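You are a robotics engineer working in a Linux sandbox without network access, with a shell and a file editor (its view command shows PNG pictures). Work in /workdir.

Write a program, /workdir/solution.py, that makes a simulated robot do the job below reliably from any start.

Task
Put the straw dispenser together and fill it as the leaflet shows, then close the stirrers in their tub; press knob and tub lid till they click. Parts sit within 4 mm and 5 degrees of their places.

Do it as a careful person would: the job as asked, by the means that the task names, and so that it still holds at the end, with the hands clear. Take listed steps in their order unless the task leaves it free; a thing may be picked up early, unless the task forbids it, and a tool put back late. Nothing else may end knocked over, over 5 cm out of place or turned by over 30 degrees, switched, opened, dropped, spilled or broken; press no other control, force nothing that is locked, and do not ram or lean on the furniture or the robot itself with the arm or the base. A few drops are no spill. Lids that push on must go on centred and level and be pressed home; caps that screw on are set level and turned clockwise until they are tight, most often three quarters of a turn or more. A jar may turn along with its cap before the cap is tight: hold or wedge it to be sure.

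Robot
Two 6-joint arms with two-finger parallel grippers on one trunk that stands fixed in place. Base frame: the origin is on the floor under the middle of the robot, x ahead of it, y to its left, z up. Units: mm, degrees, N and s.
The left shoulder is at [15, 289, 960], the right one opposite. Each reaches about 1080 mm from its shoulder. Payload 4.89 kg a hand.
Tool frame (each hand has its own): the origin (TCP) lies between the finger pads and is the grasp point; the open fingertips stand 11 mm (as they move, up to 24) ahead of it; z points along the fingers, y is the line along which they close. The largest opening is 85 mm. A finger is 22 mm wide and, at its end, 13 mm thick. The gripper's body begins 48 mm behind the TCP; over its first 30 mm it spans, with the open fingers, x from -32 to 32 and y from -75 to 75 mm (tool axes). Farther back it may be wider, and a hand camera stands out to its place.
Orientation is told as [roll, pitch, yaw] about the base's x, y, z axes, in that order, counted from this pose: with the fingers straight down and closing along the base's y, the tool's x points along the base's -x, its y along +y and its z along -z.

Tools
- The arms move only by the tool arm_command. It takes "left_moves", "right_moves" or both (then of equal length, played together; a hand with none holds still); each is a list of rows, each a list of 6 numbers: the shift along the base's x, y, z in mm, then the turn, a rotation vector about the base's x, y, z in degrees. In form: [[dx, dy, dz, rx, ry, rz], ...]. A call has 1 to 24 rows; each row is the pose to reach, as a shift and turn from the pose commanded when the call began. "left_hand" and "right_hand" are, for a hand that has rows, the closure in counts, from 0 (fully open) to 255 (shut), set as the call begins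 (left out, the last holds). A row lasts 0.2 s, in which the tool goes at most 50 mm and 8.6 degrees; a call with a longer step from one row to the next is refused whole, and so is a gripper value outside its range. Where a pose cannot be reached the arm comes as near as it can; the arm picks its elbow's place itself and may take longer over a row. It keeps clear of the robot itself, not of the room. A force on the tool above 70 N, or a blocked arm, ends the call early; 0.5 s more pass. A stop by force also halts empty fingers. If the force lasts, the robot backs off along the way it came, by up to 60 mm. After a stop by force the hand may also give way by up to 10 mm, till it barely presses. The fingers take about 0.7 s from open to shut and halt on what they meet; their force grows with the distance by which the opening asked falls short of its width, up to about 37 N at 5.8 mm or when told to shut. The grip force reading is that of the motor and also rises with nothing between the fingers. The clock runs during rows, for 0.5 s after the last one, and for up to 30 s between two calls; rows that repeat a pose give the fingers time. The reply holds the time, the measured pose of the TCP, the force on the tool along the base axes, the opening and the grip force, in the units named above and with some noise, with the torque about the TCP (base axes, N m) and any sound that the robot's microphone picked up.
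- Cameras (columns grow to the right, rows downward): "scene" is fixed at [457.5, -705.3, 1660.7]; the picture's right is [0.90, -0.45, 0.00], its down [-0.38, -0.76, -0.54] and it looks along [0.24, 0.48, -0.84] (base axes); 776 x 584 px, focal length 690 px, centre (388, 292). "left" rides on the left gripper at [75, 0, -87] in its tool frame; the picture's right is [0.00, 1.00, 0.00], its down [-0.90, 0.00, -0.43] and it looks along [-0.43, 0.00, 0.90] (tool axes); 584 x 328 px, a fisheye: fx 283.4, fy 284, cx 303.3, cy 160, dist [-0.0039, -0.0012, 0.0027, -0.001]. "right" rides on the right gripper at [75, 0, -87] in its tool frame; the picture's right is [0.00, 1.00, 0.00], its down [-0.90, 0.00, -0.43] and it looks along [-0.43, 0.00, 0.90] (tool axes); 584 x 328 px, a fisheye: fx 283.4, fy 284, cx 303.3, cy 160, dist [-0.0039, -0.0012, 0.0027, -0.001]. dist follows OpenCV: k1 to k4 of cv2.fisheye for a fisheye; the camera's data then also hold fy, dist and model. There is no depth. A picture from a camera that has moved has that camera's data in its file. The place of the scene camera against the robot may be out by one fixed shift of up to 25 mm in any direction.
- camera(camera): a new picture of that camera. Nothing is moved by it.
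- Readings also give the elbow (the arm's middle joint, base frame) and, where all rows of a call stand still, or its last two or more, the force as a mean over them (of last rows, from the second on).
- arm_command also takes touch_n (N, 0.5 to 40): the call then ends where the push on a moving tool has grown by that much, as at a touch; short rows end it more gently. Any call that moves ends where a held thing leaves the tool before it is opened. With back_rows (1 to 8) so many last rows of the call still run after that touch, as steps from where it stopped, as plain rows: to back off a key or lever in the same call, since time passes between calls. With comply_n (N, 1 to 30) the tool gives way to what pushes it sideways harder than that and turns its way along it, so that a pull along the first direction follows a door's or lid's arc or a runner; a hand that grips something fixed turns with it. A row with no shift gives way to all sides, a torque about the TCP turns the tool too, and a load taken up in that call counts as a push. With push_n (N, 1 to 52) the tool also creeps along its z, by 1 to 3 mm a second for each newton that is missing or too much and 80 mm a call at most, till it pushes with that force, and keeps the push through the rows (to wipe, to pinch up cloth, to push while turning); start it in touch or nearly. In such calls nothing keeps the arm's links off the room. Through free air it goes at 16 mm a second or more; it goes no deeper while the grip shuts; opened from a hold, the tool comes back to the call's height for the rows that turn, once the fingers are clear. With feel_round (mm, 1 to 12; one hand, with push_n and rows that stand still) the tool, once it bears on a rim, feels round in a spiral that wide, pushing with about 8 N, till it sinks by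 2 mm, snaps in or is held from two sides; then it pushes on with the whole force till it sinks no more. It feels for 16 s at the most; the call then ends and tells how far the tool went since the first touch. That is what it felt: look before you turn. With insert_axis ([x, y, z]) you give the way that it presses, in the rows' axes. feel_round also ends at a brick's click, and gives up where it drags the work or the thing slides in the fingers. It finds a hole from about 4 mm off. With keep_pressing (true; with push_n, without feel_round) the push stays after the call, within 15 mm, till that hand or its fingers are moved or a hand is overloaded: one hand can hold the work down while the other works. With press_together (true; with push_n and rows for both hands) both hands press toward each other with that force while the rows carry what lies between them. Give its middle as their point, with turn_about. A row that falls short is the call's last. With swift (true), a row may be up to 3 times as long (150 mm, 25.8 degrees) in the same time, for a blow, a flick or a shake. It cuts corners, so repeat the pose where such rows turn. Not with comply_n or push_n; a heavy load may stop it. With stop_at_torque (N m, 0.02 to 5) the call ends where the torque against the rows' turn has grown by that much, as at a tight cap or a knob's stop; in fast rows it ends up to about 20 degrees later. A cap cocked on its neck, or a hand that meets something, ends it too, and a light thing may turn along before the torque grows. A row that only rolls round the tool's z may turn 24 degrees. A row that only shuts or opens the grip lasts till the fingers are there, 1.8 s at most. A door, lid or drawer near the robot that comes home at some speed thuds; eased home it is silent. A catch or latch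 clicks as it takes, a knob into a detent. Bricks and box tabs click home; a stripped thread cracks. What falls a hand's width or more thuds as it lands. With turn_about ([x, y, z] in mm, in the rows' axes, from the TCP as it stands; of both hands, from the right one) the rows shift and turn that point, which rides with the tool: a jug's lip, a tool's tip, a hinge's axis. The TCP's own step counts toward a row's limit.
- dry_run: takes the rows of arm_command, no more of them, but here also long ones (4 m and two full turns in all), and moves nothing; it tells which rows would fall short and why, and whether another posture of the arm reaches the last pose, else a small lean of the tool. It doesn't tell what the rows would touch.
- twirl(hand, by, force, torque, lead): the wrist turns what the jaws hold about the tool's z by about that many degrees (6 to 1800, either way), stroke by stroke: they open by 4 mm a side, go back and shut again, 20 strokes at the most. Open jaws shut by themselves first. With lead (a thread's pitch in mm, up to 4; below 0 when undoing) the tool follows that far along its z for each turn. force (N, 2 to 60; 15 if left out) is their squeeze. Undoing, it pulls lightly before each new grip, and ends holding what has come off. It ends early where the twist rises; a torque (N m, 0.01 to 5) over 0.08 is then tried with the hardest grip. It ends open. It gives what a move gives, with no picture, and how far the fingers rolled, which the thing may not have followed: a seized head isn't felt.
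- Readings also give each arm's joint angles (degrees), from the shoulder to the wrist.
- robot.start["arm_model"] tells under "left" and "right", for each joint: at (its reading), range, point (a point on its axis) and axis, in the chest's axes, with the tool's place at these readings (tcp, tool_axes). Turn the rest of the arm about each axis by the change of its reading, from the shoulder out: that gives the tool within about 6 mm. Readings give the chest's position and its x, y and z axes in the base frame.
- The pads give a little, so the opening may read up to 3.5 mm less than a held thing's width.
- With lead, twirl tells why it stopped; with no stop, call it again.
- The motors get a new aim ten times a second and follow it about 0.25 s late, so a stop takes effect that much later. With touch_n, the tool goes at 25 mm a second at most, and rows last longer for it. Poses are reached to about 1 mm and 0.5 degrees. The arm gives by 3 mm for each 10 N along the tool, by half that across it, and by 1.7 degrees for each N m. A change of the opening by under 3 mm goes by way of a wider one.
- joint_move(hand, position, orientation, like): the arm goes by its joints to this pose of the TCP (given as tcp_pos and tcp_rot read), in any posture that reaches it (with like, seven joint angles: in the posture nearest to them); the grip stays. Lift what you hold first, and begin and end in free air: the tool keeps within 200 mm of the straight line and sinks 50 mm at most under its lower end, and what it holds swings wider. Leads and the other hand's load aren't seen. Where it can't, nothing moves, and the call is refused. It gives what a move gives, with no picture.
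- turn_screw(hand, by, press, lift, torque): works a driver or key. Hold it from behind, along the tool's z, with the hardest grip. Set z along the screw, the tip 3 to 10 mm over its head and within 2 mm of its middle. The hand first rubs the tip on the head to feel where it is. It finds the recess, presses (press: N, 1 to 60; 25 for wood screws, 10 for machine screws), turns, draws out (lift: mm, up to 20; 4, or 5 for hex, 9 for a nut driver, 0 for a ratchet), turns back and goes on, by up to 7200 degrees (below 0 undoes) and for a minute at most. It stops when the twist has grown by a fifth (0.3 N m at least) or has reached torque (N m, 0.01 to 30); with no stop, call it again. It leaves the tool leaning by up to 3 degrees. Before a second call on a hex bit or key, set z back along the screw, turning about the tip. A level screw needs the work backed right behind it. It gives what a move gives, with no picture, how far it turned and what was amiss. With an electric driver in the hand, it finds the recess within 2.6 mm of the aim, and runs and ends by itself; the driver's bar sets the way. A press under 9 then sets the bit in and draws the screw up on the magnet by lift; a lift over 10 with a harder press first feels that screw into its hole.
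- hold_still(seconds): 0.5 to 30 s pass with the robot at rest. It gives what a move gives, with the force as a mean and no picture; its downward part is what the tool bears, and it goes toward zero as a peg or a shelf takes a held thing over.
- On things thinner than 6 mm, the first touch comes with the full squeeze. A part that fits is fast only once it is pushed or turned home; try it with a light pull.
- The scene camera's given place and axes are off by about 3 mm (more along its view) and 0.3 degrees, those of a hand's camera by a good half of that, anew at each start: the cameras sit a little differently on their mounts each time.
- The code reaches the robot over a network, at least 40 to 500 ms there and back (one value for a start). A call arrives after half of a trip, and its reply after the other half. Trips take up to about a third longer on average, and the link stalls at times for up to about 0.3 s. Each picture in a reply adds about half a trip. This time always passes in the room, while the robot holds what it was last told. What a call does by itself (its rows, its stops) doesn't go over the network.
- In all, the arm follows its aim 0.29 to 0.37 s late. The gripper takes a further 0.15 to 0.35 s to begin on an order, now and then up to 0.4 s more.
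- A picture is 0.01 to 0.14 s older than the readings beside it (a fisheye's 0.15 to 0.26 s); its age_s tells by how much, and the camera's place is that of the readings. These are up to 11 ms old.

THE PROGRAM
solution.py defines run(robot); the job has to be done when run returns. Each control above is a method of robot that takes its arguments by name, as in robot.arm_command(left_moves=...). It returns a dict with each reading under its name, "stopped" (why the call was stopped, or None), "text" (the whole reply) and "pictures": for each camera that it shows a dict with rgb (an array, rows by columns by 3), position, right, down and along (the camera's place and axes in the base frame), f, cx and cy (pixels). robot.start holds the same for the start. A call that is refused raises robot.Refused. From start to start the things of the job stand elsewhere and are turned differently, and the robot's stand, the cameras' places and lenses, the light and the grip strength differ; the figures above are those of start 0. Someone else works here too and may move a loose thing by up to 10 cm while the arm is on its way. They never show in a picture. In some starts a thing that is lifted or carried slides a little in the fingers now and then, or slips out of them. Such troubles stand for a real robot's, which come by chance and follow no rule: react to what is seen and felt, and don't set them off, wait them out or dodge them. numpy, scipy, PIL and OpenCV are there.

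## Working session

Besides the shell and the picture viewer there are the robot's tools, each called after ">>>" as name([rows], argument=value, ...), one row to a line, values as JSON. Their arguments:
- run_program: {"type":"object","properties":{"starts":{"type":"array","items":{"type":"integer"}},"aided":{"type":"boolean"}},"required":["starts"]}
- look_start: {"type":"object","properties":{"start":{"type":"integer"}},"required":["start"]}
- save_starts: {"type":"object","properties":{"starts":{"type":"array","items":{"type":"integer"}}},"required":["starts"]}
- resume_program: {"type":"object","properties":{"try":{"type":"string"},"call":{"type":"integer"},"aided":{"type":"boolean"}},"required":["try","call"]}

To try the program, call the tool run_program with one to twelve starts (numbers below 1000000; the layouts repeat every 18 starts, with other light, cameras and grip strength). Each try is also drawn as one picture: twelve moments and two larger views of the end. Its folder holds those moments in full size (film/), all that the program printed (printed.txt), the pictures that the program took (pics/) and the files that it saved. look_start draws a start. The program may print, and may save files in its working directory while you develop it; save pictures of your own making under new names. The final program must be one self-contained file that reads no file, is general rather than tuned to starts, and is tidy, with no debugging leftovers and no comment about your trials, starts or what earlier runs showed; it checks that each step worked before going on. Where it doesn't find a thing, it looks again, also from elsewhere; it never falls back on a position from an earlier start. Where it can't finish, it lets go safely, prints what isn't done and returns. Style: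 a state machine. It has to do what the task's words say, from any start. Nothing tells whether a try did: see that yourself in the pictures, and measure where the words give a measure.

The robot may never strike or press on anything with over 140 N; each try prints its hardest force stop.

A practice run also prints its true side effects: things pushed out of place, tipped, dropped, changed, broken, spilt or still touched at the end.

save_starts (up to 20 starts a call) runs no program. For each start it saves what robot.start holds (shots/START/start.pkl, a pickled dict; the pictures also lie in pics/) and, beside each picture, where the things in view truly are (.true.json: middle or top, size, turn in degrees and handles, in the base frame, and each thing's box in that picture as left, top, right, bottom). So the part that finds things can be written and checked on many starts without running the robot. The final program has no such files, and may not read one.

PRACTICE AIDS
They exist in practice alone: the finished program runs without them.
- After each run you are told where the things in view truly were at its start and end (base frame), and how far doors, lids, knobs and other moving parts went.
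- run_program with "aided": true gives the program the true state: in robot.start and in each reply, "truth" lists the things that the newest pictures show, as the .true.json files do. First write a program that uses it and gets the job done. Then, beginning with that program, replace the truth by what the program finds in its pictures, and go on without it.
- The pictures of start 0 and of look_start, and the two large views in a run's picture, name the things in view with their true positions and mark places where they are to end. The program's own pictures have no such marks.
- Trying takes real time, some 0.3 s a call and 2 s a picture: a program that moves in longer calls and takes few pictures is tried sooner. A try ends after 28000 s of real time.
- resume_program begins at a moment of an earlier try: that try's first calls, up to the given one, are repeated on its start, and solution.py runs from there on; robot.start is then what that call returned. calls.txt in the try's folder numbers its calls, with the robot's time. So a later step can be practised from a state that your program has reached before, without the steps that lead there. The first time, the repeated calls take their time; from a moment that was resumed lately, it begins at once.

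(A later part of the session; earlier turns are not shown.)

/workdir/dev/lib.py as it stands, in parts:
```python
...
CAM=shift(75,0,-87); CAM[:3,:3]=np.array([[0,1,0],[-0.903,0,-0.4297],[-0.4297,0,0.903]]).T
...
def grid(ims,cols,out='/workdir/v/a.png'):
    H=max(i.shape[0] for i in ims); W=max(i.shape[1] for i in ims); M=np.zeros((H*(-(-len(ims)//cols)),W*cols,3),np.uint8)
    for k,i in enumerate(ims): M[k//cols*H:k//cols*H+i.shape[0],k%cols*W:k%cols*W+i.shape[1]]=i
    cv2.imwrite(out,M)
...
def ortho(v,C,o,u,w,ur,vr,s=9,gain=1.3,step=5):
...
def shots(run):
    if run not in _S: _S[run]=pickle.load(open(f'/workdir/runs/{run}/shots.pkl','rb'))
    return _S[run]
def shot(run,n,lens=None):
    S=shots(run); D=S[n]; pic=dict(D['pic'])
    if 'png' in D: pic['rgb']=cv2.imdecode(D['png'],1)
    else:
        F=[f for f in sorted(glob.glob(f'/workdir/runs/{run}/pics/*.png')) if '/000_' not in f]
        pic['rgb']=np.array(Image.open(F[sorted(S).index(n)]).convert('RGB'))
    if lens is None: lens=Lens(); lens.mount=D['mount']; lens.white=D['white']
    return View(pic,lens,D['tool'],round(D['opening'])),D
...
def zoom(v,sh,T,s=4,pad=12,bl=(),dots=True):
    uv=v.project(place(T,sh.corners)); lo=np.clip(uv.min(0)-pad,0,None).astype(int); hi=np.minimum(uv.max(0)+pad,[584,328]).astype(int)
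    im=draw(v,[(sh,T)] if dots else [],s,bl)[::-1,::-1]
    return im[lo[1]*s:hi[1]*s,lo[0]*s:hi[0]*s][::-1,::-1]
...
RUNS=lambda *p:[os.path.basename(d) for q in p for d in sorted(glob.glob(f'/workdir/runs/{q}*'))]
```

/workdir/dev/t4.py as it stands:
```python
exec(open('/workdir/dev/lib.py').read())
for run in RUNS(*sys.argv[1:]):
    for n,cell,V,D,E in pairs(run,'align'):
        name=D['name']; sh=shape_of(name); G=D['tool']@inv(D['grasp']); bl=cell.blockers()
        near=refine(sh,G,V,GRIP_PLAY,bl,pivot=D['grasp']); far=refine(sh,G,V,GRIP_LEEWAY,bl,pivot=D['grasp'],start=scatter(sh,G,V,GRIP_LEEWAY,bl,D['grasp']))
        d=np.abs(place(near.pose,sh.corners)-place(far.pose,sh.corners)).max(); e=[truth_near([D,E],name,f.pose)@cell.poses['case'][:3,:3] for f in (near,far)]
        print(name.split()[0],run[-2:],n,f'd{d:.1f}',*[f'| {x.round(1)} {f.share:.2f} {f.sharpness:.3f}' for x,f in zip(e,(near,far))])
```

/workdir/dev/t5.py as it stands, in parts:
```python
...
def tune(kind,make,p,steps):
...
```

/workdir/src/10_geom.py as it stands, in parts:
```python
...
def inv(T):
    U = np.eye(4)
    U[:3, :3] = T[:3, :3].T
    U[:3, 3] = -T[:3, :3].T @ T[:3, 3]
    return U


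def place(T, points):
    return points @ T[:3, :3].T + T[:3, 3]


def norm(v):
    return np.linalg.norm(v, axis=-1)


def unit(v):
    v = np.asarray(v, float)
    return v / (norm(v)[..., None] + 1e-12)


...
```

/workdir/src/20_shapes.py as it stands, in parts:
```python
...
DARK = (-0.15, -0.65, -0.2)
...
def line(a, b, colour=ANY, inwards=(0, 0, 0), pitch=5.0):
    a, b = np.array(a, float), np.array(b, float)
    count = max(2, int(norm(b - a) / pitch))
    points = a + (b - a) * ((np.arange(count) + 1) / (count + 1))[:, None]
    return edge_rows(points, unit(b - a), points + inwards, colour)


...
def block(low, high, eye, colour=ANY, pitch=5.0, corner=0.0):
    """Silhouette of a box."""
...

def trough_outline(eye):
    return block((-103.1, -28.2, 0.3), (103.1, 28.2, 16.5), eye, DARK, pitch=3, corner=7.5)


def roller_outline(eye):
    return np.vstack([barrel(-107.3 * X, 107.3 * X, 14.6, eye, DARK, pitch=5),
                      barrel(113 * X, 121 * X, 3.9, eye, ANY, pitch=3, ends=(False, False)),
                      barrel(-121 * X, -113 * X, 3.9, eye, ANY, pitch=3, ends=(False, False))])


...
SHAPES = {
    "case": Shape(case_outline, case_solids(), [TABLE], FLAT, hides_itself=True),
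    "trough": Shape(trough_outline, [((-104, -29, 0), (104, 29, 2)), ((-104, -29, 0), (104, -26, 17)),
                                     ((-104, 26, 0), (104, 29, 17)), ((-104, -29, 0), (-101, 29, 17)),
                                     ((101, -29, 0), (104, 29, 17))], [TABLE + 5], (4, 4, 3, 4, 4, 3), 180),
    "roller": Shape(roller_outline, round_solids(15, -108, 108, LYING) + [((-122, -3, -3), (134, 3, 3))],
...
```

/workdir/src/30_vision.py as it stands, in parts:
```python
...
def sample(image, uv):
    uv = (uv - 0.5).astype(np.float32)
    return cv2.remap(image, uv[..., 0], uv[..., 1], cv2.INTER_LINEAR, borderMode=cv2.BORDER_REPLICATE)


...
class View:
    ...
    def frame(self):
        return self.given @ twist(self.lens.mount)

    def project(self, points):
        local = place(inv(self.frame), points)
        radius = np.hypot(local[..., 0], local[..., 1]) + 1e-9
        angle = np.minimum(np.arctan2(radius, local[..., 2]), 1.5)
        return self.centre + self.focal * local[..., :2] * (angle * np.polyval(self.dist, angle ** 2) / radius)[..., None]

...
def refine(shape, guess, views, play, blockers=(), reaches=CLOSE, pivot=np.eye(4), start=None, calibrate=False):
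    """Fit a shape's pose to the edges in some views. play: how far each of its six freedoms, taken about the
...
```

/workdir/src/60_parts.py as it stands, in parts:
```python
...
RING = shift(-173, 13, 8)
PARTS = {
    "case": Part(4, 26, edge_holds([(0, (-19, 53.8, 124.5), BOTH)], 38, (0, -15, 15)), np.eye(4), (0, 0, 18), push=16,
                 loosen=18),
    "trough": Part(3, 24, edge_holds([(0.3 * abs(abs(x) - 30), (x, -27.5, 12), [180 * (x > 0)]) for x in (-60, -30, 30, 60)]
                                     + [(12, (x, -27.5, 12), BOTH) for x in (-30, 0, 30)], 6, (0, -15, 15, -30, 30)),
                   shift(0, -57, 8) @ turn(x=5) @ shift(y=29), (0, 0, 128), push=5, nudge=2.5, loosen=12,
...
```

View /workdir/v/a.png

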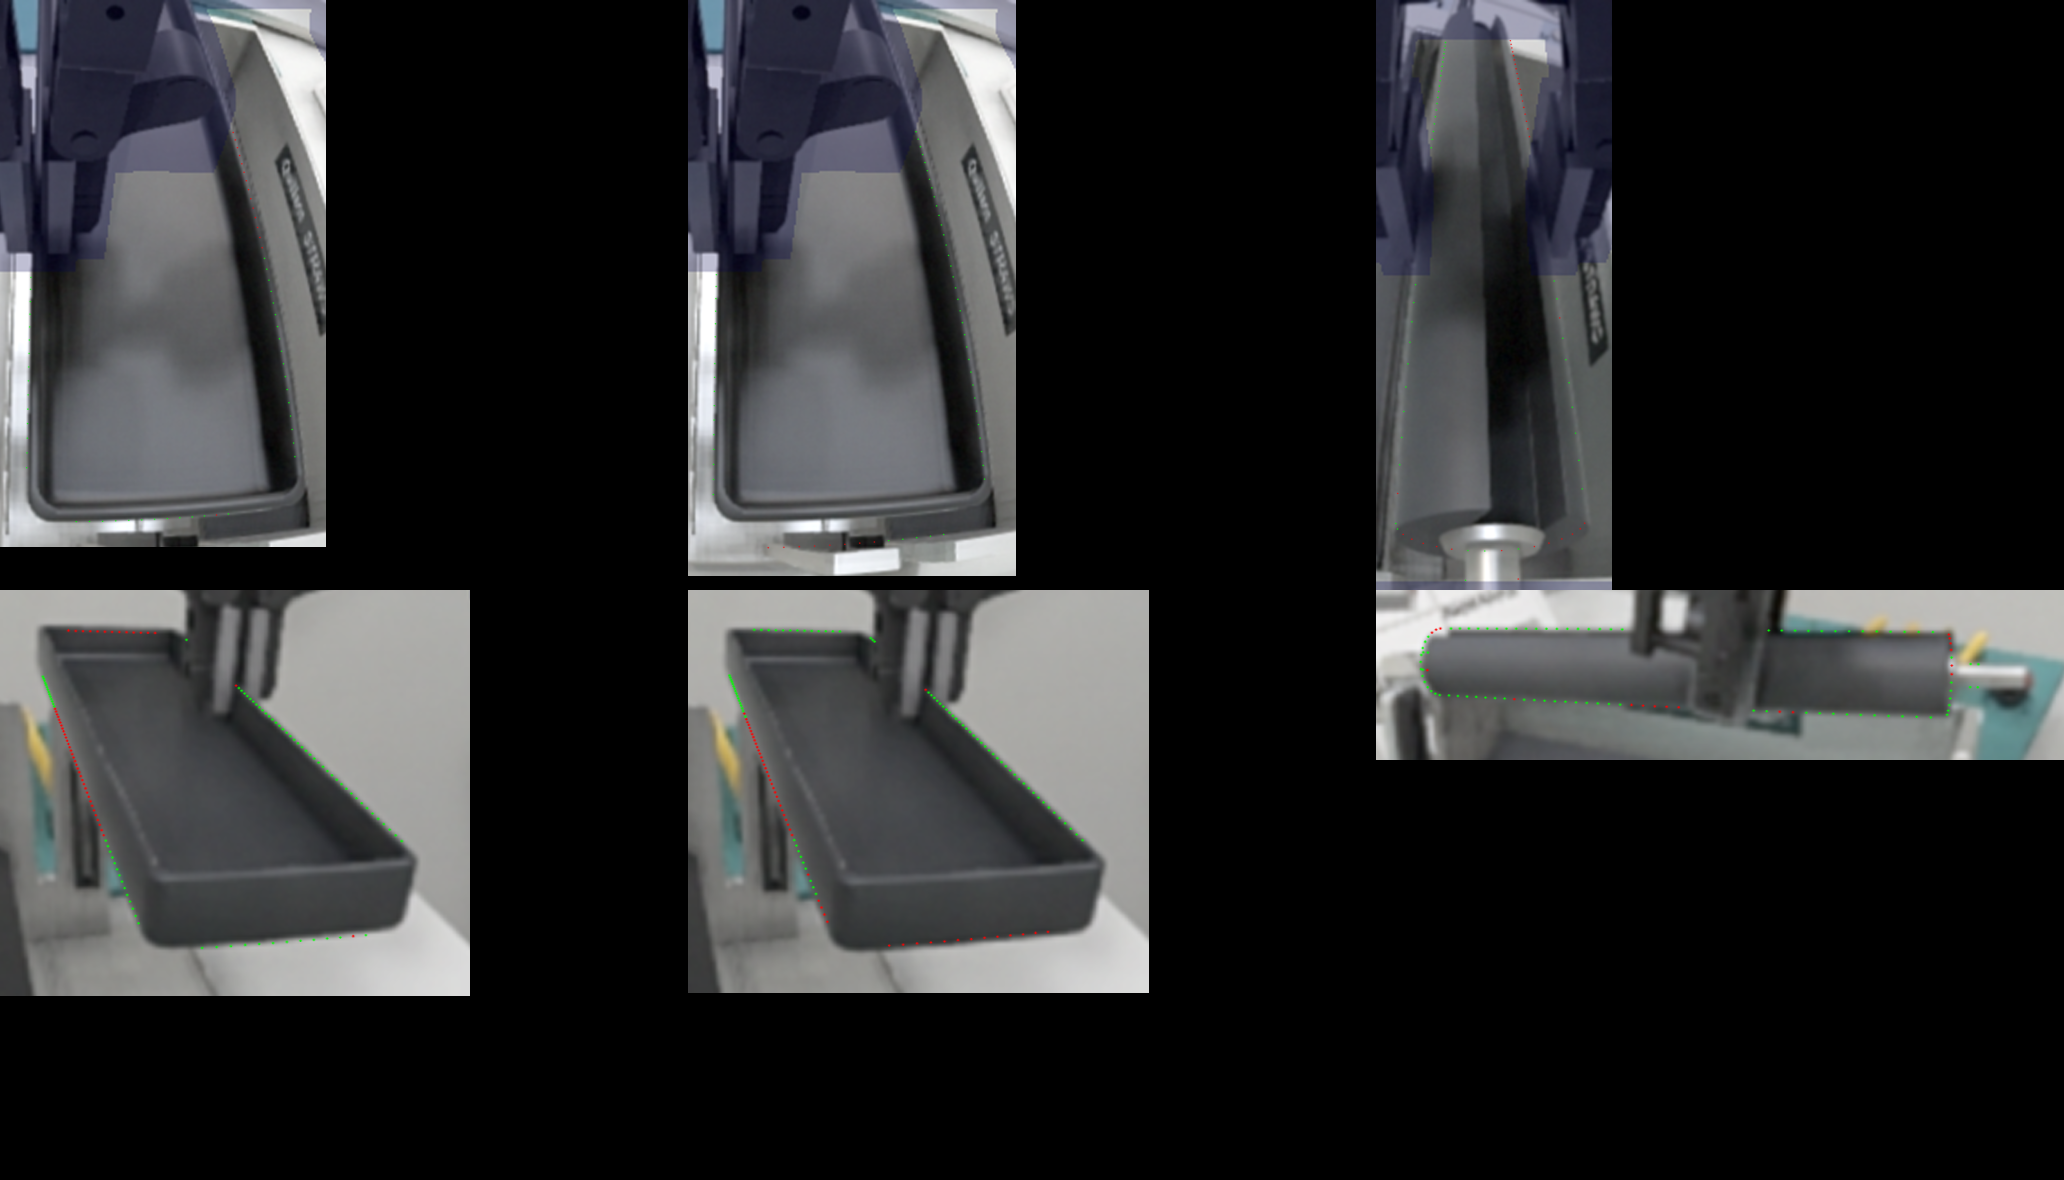

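```bash
cd /workdir && cat > dev/q.py <<'E'
exec(open('/workdir/dev/lib.py').read())
C=[]
for run in RUNS('021'):
    S=shots(run)
    for n,D in S.items():
        if D['name']=='roller' and D['state'] in('locate','pick','align'):
            T=D['poses'].get('roller') if not D['load'] else D['tool']@inv(D['grasp'])
            if D['load']:
                own=[d for m,d in S.items() if m<=n and d['load']=='roller' and d['state']=='align' and norm(d['tool'][:3,3]-place(d['poses']['case'],np.array([0,0,150.])))<60]
                if not own or own[-1] is D: continue
                T=own[-1]['tool']@inv(D['grasp'])
            eye=place(inv(T),(D['tool']@CAM)[:3,3])
            for e in(1,-1): C.append((abs(eye[0]-110*e)/norm(eye[1:])+norm(eye[1:])/400,run,n,e,T))
ims=[]
for c,run,n,e,T in sorted(C,key=lambda c:c[0]):
    v,D=shot(run,n)
    if sample(v.free,v.project(place(T,np.array([[[110.*e,0,0]]]))))[0,0]<1: continue
    T=refine(SHAPES['roller'],T,[v],(3,3,1,0,1,2)).pose; eye=place(inv(T),v.frame[:3,3]); w=unit(np.cross(eye,X))
    ims.append(ortho(v,T,(0,0,0),X*e,w,(95,140),(-20,20),s=9,gain=1.0))
    if len(ims)==6: break
grid(ims,3)
E
python3 dev/q.py
```

```text
Traceback (most recent call last):
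  File "/workdir/dev/q.py", line 12, in <module>
    eye=place(inv(T),(D['tool']@CAM)[:3,3])
              ~~~^^^
  File "<string>", line 41, in inv
TypeError: 'NoneType' object is not subscriptable
```

View /workdir/v/a.png

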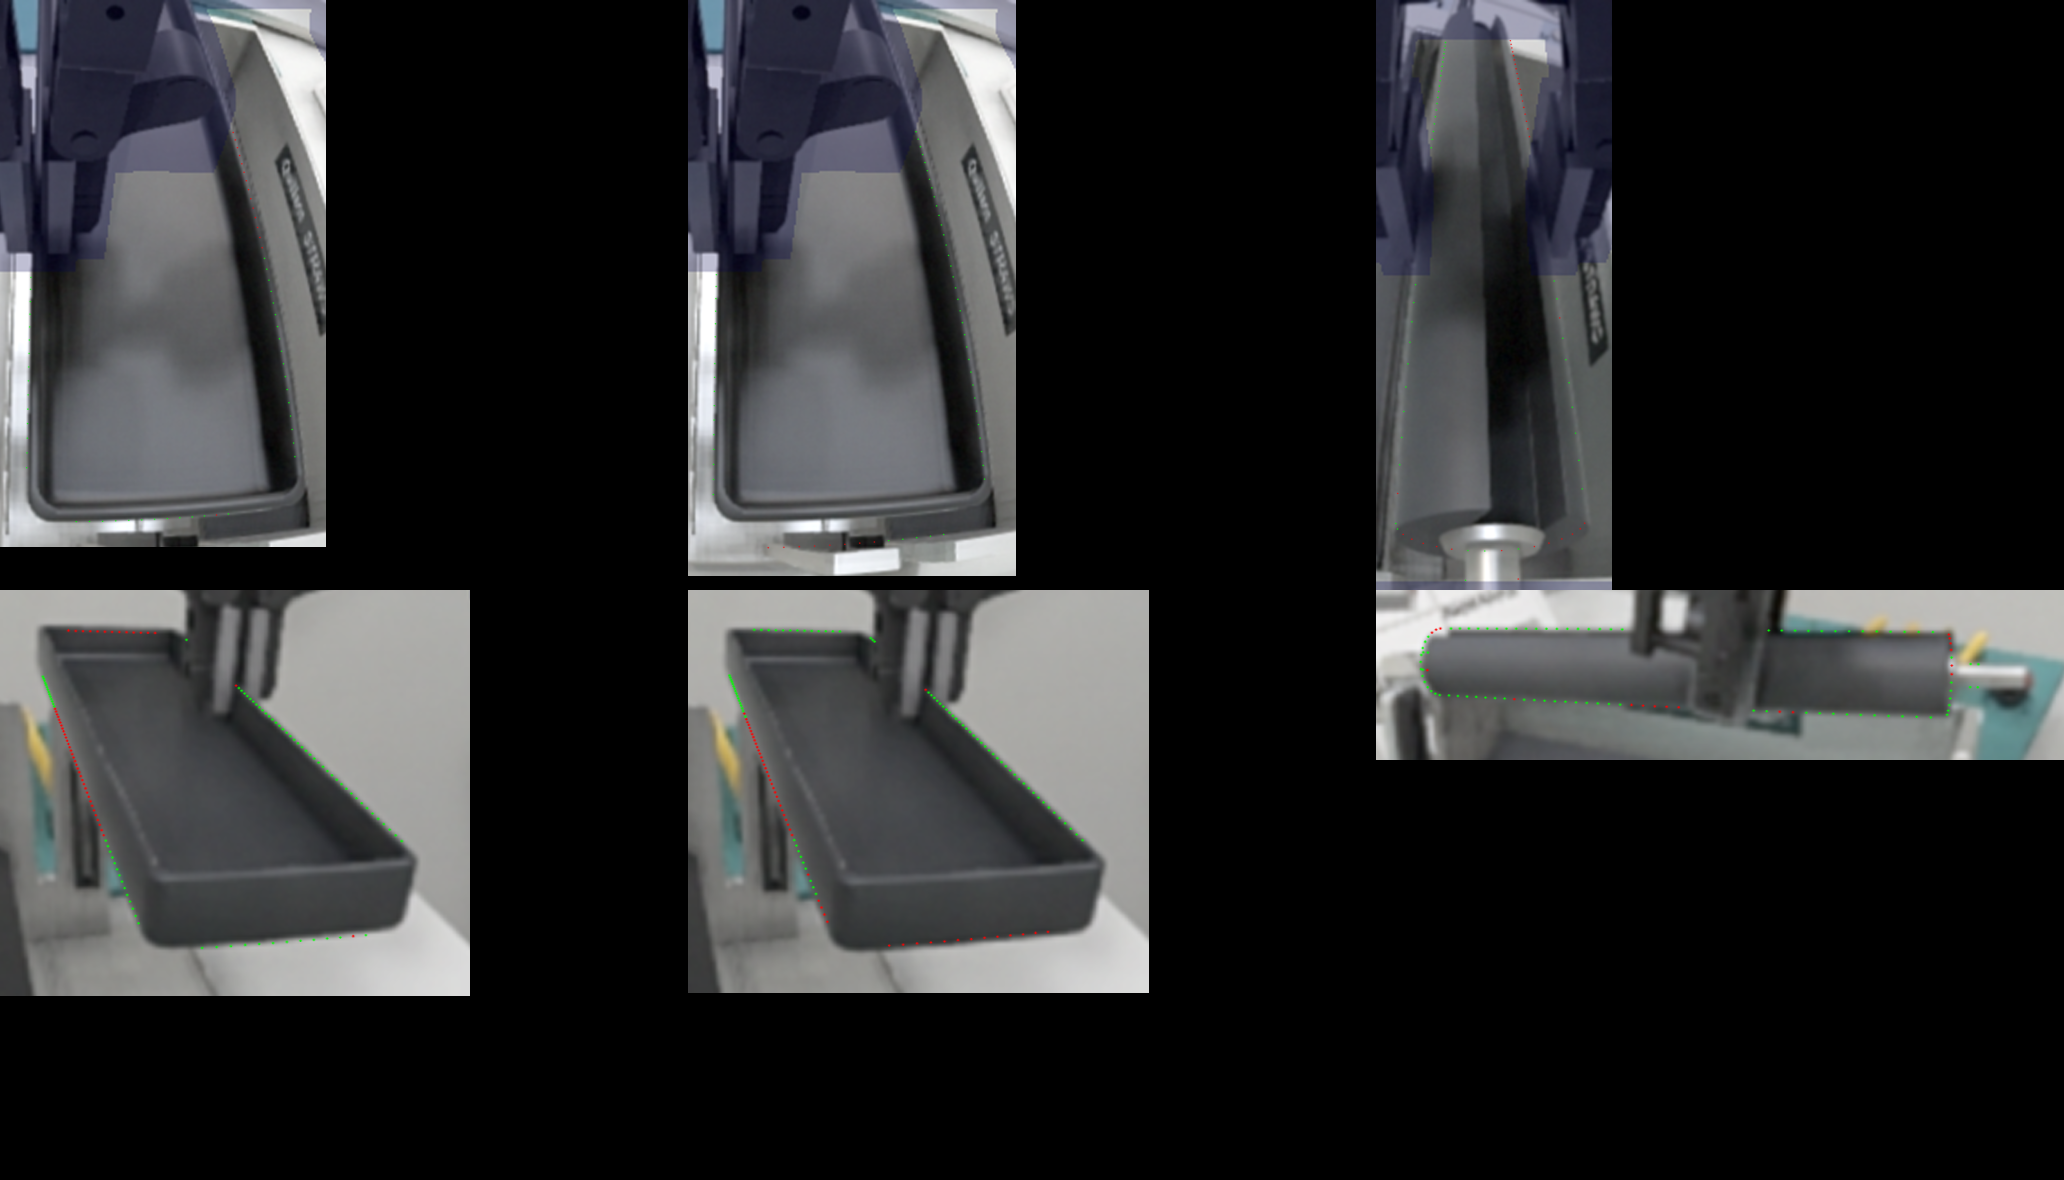

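```bash
cd /workdir && python3 - <<'E'
s=open('dev/q.py').read()
s=s.replace("            if D['load']:\n","            if T is None:\n")
open('dev/q.py','w').write(s)
E
rm v/a.png; python3 dev/q.py
```

```text
Traceback (most recent call last):
  File "/workdir/dev/q.py", line 11, in <module>
    T=own[-1]['tool']@inv(D['grasp'])
                      ~~~^^^^^^^^^^^^
  File "<string>", line 41, in inv
TypeError: 'NoneType' object is not subscriptable
```

View /workdir/v/a.png

```text
The path /workdir/v/a.png does not exist. Please provide a valid path.
```

```bash
cd /workdir && sed -i "s/T=own\[-1\]\['tool'\]@inv(D\['grasp'\])/T=own[-1]['tool']@inv(own[-1]['grasp'])/" dev/q.py && python3 dev/q.py
```

```text
(no output)
```

View /workdir/v/a.png

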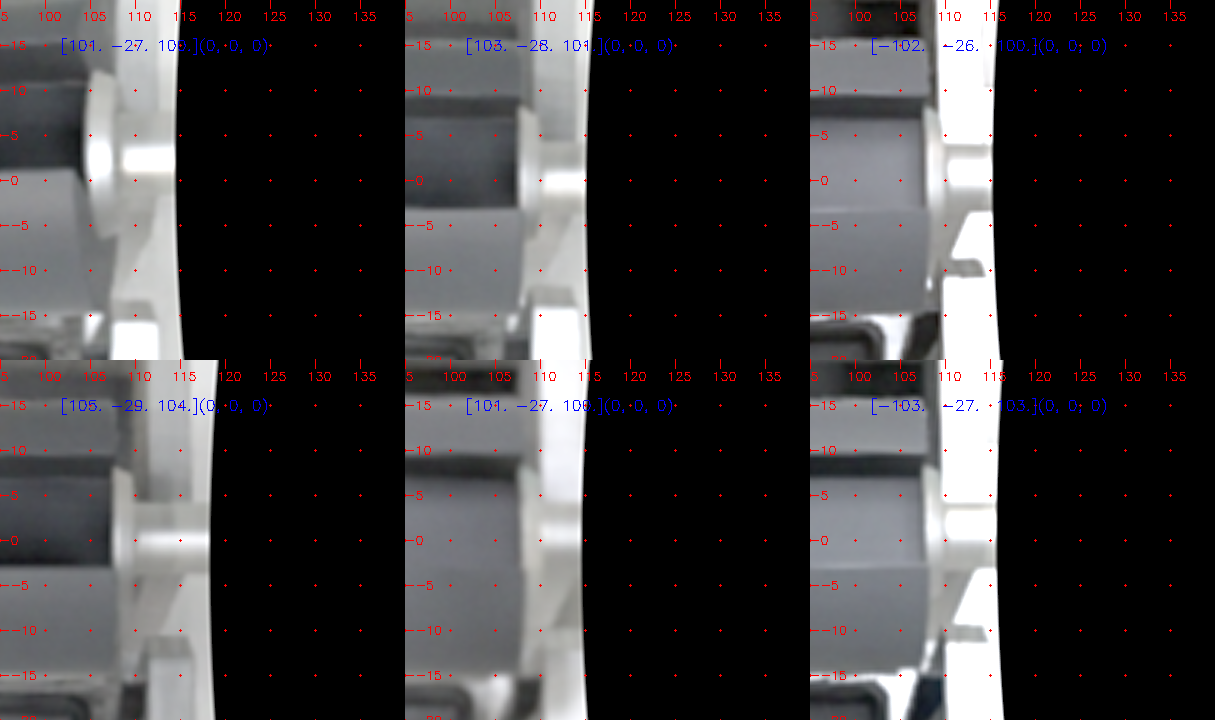

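```bash
cd /workdir && python3 - <<'E'
p='/workdir/src/20_shapes.py'; s=open(p).read()
old=s[s.index("def trough_outline"):s.index("def roller_outline")]
new='''def trough_outline(eye):
    edges = [block((-103.3, -28.4, 0.3), (103.3, 28.4, 16.5), eye, DARK, pitch=3, corner=7.5)]
    for side in (1, -1) if norm(eye) < 220 else ():
        if eye[1] * side < 10:
            edges.append(line([-96, 26.2 * side, 16.5], [96, 26.2 * side, 16.5], DARK, -side * Y, 3))
    return np.vstack(edges)


'''
s=s.replace(old,new); open(p,'w').write(s)
E
cat > dev/q.py <<'E'
exec(open('/workdir/dev/t5.py').read().split("tune('trough'")[0])
def mk(l,w,a,b,i):
    def f(eye):
        edges=[block((-l,-w,a),(l,w,b),eye,DARK,pitch=3,corner=7.5)]
        for side in (1,-1) if norm(eye)<220 else ():
            if eye[1]*side<10: edges.append(line([-96,i*side,b],[96,i*side,b],DARK,-side*Y,3))
        return np.vstack(edges)
    return f
tune('trough',mk,[103.3,28.4,0.3,16.5,26.2],[.3]*5)
E
python3 dev/q.py; python3 dev/t4.py 021 | grep -E "^trough|^roller"; awk '/== locate knob/{p=1} p{print} /no hand/{exit}' runs/021_start31/trace.txt | grep -v "pic \(left\|right\) *$" | cut -c1-170 | head -40
```

```text
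trough [103.3, 28.4, 0.3, 16.5, 26.2] [0.35 0.81] -> [103.0, 28.4, 0.6, 16.8, 26.5] [0.37 0.86]
trough 19 69 d0.1 | [ 0.2 -0.4 -0.2] 0.96 0.450 | [ 0.2 -0.4 -0.3] 0.96 0.453
roller 19 94 d0.1 | [0.2 0.4 1. ] 0.71 0.235 | [0.2 0.3 1. ] 0.71 0.236
roller 19 101 d1.8 | [0.9 0.7 1. ] 0.63 0.194 | [0.7 0.7 1. ] 0.76 0.233
trough 31 48 d1.7 | [ 0.5  0.5 -0.6] 0.80 0.365 | [-1.4  0.8 -0.4] 0.79 0.360
roller 31 73 d1.2 | [-0.2  1.2  0.4] 0.85 0.325 | [1.2 1.1 0.3] 0.73 0.263
roller 31 80 d26.1 | [-2.9  1.5 -6.3] 0.28 0.081 | [-2.4  0.2  5. ] 0.42 0.120
trough 40 49 d4.9 | [ 1.5 -0.3  0.2] 0.74 0.257 | [0.6 0.3 0.8] 0.58 0.209
roller 40 74 d0.1 | [-0.4 -0.1 -0.9] 0.85 0.304 | [-0.4 -0.  -1. ] 0.85 0.302
roller 40 81 d26.2 | [ 2.2 -0.2 -4. ] 0.26 0.063 | [-0.7 -0.8 -0.9] 0.72 0.244
roller 40 88 d13.0 | [-0.5 -0.7 -3.6] 0.37 0.079 | [ 0.8 -1.1 -0.2] 0.75 0.240
trough 41 49 d0.8 | [ 0.   0.5 -1.2] 0.89 0.313 | [-0.   0.3 -1. ] 0.95 0.334
roller 41 75 d0.3 | [-0.4 -0.4 -0.5] 0.72 0.253 | [-0.4 -0.3 -0.7] 0.73 0.253
trough 42 48 d0.1 | [-0.1  0.  -0.3] 0.81 0.333 | [-0.   0.  -0.3] 0.81 0.331
trough 42 54 d26.8 | [-4.6 -0.4  7.3] 0.27 0.087 | [ 2.1 -0.3 -0.2] 0.95 0.384
trough 42 60 d5.7 | [1.2 0.4 0.5] 0.47 0.140 | [-1.2 -0.1  1.7] 0.72 0.285
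trough 42 66 d17.2 | [ 1.5 -1.   4.4] 0.35 0.113 | [2.9 0.5 0.1] 0.62 0.255
roller 42 89 d1.9 | [ 0.3  0.  -0.5] 0.83 0.318 | [ 2.1  0.3 -0.7] 0.76 0.292
trough 43 51 d5.6 | [-1.5 -0.9 -2.4] 0.46 0.202 | [-1.6  1.3  0.5] 0.85 0.347
roller 43 76 d2.9 | [-0.8  0.2 -0.4] 0.78 0.308 | [ 1.  -1.1 -1.3] 0.63 0.278
== locate knob n92 t239 cpu63
  94 pic right  T-lying [-0.5 -1.2  2.5] yaw 89 tilt 90
  96 pic right  T-lying [-0.5 -1.2  2.5] yaw 89 tilt 90
    refine_either_way@locate knob x2 d[-0.6 -1.7 1.2|0.0 -0.5 -0.8] share 0.96 merit 99
    find knob [493.6 -395.1 764.5|0.0 -0.2 -90.0]0.96 [541.9 -341.2 754.7|0.1 0.3 0.3]0.41
    plan right 31 [7.1 0.0 19.4|0.0 12.0 0.0] 0
== pick knob n96 t246 cpu64
  97 t252 r16 [169.0 -281.8 86.2|0.1 12.8 -36.8] F[-0.8 -0.  -0.5] M[-1  1 -1] o44.0 g0.0
  98 pic right  T-lying [-72.8   7.2  -2. ] yaw 81 tilt 90
    refine@pick knob x1 d[-1.3 2.4 -0.0|-0.0 -0.0 0.3] share 0.09 merit -29
!! TROUBLE it is not where it was
== recover knob n98 t252 cpu64
== survey knob n98 t252 cpu64
  100 pic right  T-lying [-72.8   7.2  -2. ] yaw 81 tilt 90
  102 pic right  T-lying [-72.8   7.2  -2. ] yaw 81 tilt 90
  104 pic right  T-lying [-72.8   7.2  -2. ] yaw 81 tilt 90
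  106 pic right  T-lying [-72.8   7.2  -2. ] yaw 81 tilt 90
  108 pic right  T-lying [-72.8   7.2  -2. ] yaw 81 tilt 90
  111 pic left  T-lying [-72.8   7.2  -2. ] yaw 81 tilt 90
  113 pic left  T-lying [-72.8   7.2  -2. ] yaw 81 tilt 90
  115 pic left  T-lying [-72.8   7.2  -2. ] yaw 81 tilt 90
  117 pic left  T-lying [-72.8   7.2  -2. ] yaw 81 tilt 90
  119 pic left  T-lying [-72.8   7.2  -2. ] yaw 81 tilt 90
  122 pic right  T-lying [-72.8   7.2  -2. ] yaw 81 tilt 90
  124 pic right  T-lying [-72.8   7.2  -2. ] yaw 81 tilt 90
  126 pic right  T-lying [-72.8   7.2  -2. ] yaw 81 tilt 90
    find board [624.0 -395.2 740.0|0.0 0.0 0.1]0.94 [623.9 254.7 740.0|-0.0 -0.0 -0.0]0.59
    find case [619.6 -109.5 740.0|0.0 0.0 -53.5]0.81
    find leaflet [824.8 -22.7 740.0|-0.0 0.0 -0.9]0.95 [1020.7 -222.3 740.0|0.0 -0.0 0.4]0.43
    find straw [540.3 -395.5 766.3|-0.0 -0.5 90.2]0.99 [602.3 -395.5 766.6|-0.0 -0.3 90.2]0.99 [571.4 -395.5 766.3|-0.0 -0.6 90.3]0.99 [633.3 -395.4 766.5|-0.0 -0.3 90.3]
    find knob [500.5 -321.9 762.6|0.0 0.3 -99.5]0.89
    find cover [734.5 238.9 746.2|-1.8 0.2 80.8]0.93 [509.5 264.9 744.6|-0.9 0.2 90.0]0.47
    find tub [550.6 358.6 747.4|0.6 -0.3 -0.0]0.94 [492.4 136.4 747.5|-0.9 0.4 -0.0]0.43
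    find bundle [529.5 255.1 746.8|-0.0 -0.1 0.0]0.88 [562.8 422.2 748.2|-0.0 0.1 0.0]0.26
    find lid [529.1 166.9 746.5|-0.3 0.1 -0.0]0.99
    find window [639.3 255.3 746.8|0.2 -0.0 90.1]0.96 [676.4 258.7 754.4|-0.1 -0.0 82.4]0.18
== arrange knob n126 t300 cpu95
== choose knob n126 t300 cpu151
!! TROUBLE no hand can take it to its seat
```

```bash
cd /workdir && sed -i 's/block((-103.3, -28.4, 0.3), (103.3, 28.4, 16.5)/block((-103.1, -28.4, 0.5), (103.1, 28.4, 16.7)/; s/line(\[-96, 26.2 \* side, 16.5\], \[96, 26.2 \* side, 16.5\]/line([-96, 26.5 * side, 16.7], [96, 26.5 * side, 16.7]/' src/20_shapes.py && cat > dev/q.py <<'E'
exec(open('/workdir/dev/lib.py').read())
for run in RUNS('021'):
    S=shots(run); last={}
    for n,D in S.items():
        for t in D['truth'] or []:
            if 'trough' in t['name'] and 'trough' in D['fitted']:
                k=(tuple(place(inv(D['poses']['case']),np.array(t['centre'])).round().astype(int).tolist()),t['tilt'])
                if (t['centre'],t['tilt'])!=last.get(0): print(run[-2:],D['name'],k,end='; ')
                last[0]=(t['centre'],t['tilt'])
    print()
ims=[]
for run in ('021_start40','021_start43'):
    S=shots(run)
    for n in [n for n,D in S.items() if D['name']=='bundle' and D['state']=='check'][:4]:
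        v,D=shot(run,n); T=D['poses']['case']@RING; im=zoom(v,SHAPES['tub'],T,3,20,dots=False)
        if im.size: ims.append(im[:420,:420])
grid(ims,4)
E
python3 dev/q.py
```

```text
19 roller ((1, -31, 16), 0); 
31 roller ((-2, -30, 16), 0); 
40 roller ((0, -32, 16), 0); 40 roller ((1, -33, 16), 0); 40 knob ((1, -32, 16), 0); 
41 roller ((0, -31, 16), 0); 
42 roller ((3, -31, 18), 4); 
43 roller ((-2, -31, 16), 0); 
```

View /workdir/v/a.png

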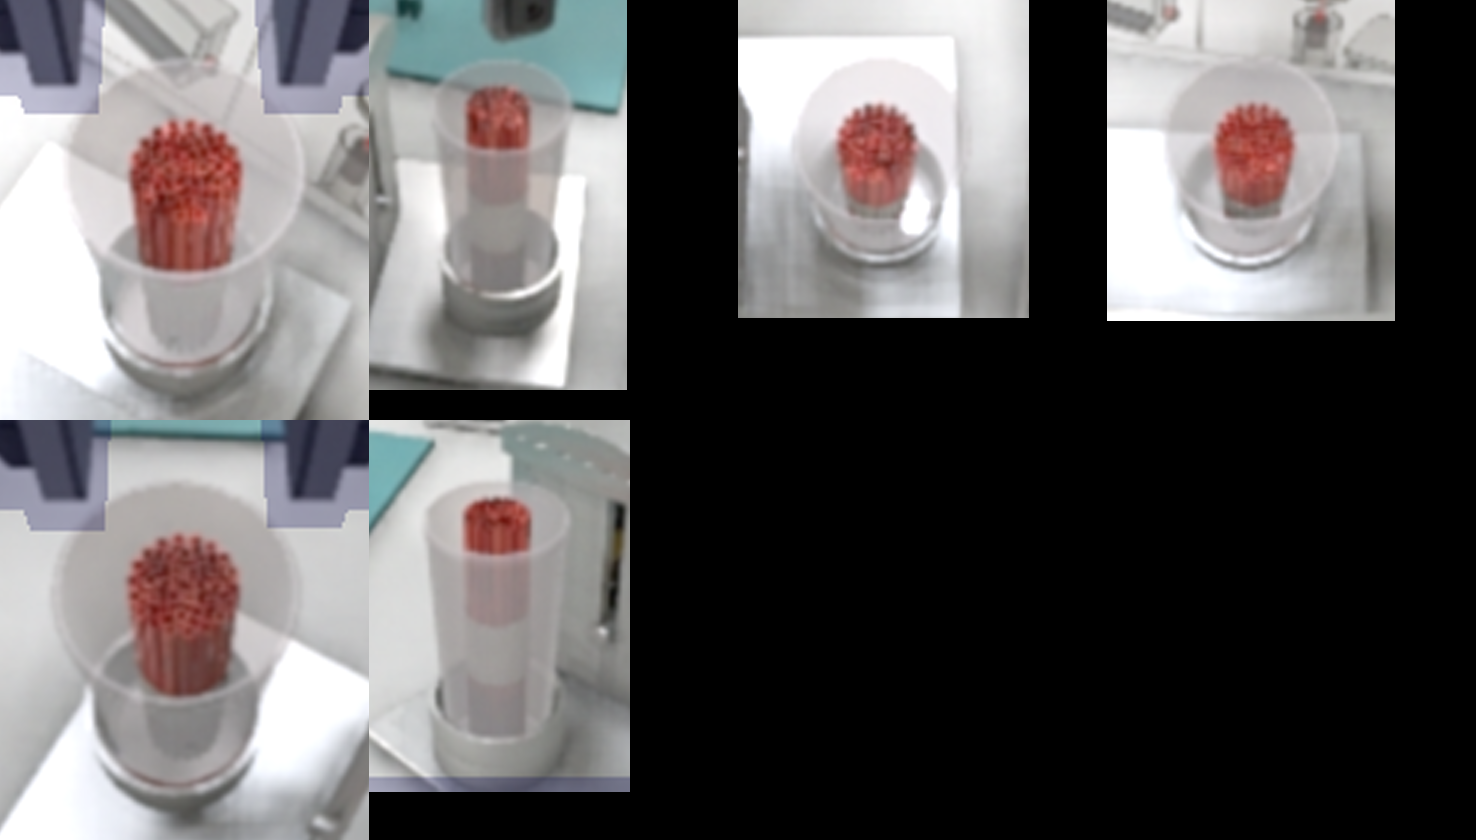

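```bash
cd /workdir && awk '/== check trough/{p=1} p{print} /== choose roller/&&p{exit}' runs/021_start42/trace.txt | cut -c1-150; cat > dev/q.py <<'E'
exec(open('/workdir/dev/lib.py').read())
ims=[]
S=shots('021_start42')
for n in [n for n,D in S.items() if D['name']=='trough' and D['state']=='check'][:2]:
    v,D=shot('021_start42',n); ims.append(cv2.resize(zoom(v,SHAPES['trough'],D['poses']['case']@PARTS['trough'].rest,3,25),None,fx=.7,fy=.7,interpolation=cv2.INTER_AREA))
for run in ('021_start42',):
  S=shots(run); L=[n for n,D in S.items() if D['name']=='trough' and D['state']=='choose']
  for n in sorted(L,key=lambda n:place(inv(S[n]['poses']['case']),(S[n]['tool']@CAM)[:3,3])[1])[:1]:
    v,D=shot(run,n); C=S[max(S)]['poses']['case']; ims.append(ortho(v,C,(0,0,8),X,Y,(-130,130),(-70,40),s=3,gain=0.9,step=10))
grid(ims,3)
E
python3 dev/q.py
```

```text
== check trough n74 t194 cpu59
  75 pic right  T-case [  2.8 -30.6  18. ] yaw 179 tilt 4
  76 pic left  T-case [  2.8 -30.6  18. ] yaw 179 tilt 4
    refine@case_views case x2 d[0.3 -0.0 -0.0|-0.0 0.0 0.0] share 0.82 merit 193
    refine@track trough x2 d[0.2 0.4 0.9|0.2 -1.2 -0.7] share 0.72 merit 40
    refine@track trough x2 d[0.8 -0.1 -0.5|1.0 -0.3 -1.1] share 0.89 merit 53
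check trough [0.8 -0.1 -0.5|1.0 -0.3 -1.1] 0.89
== choose roller n76 t194 cpu61
```

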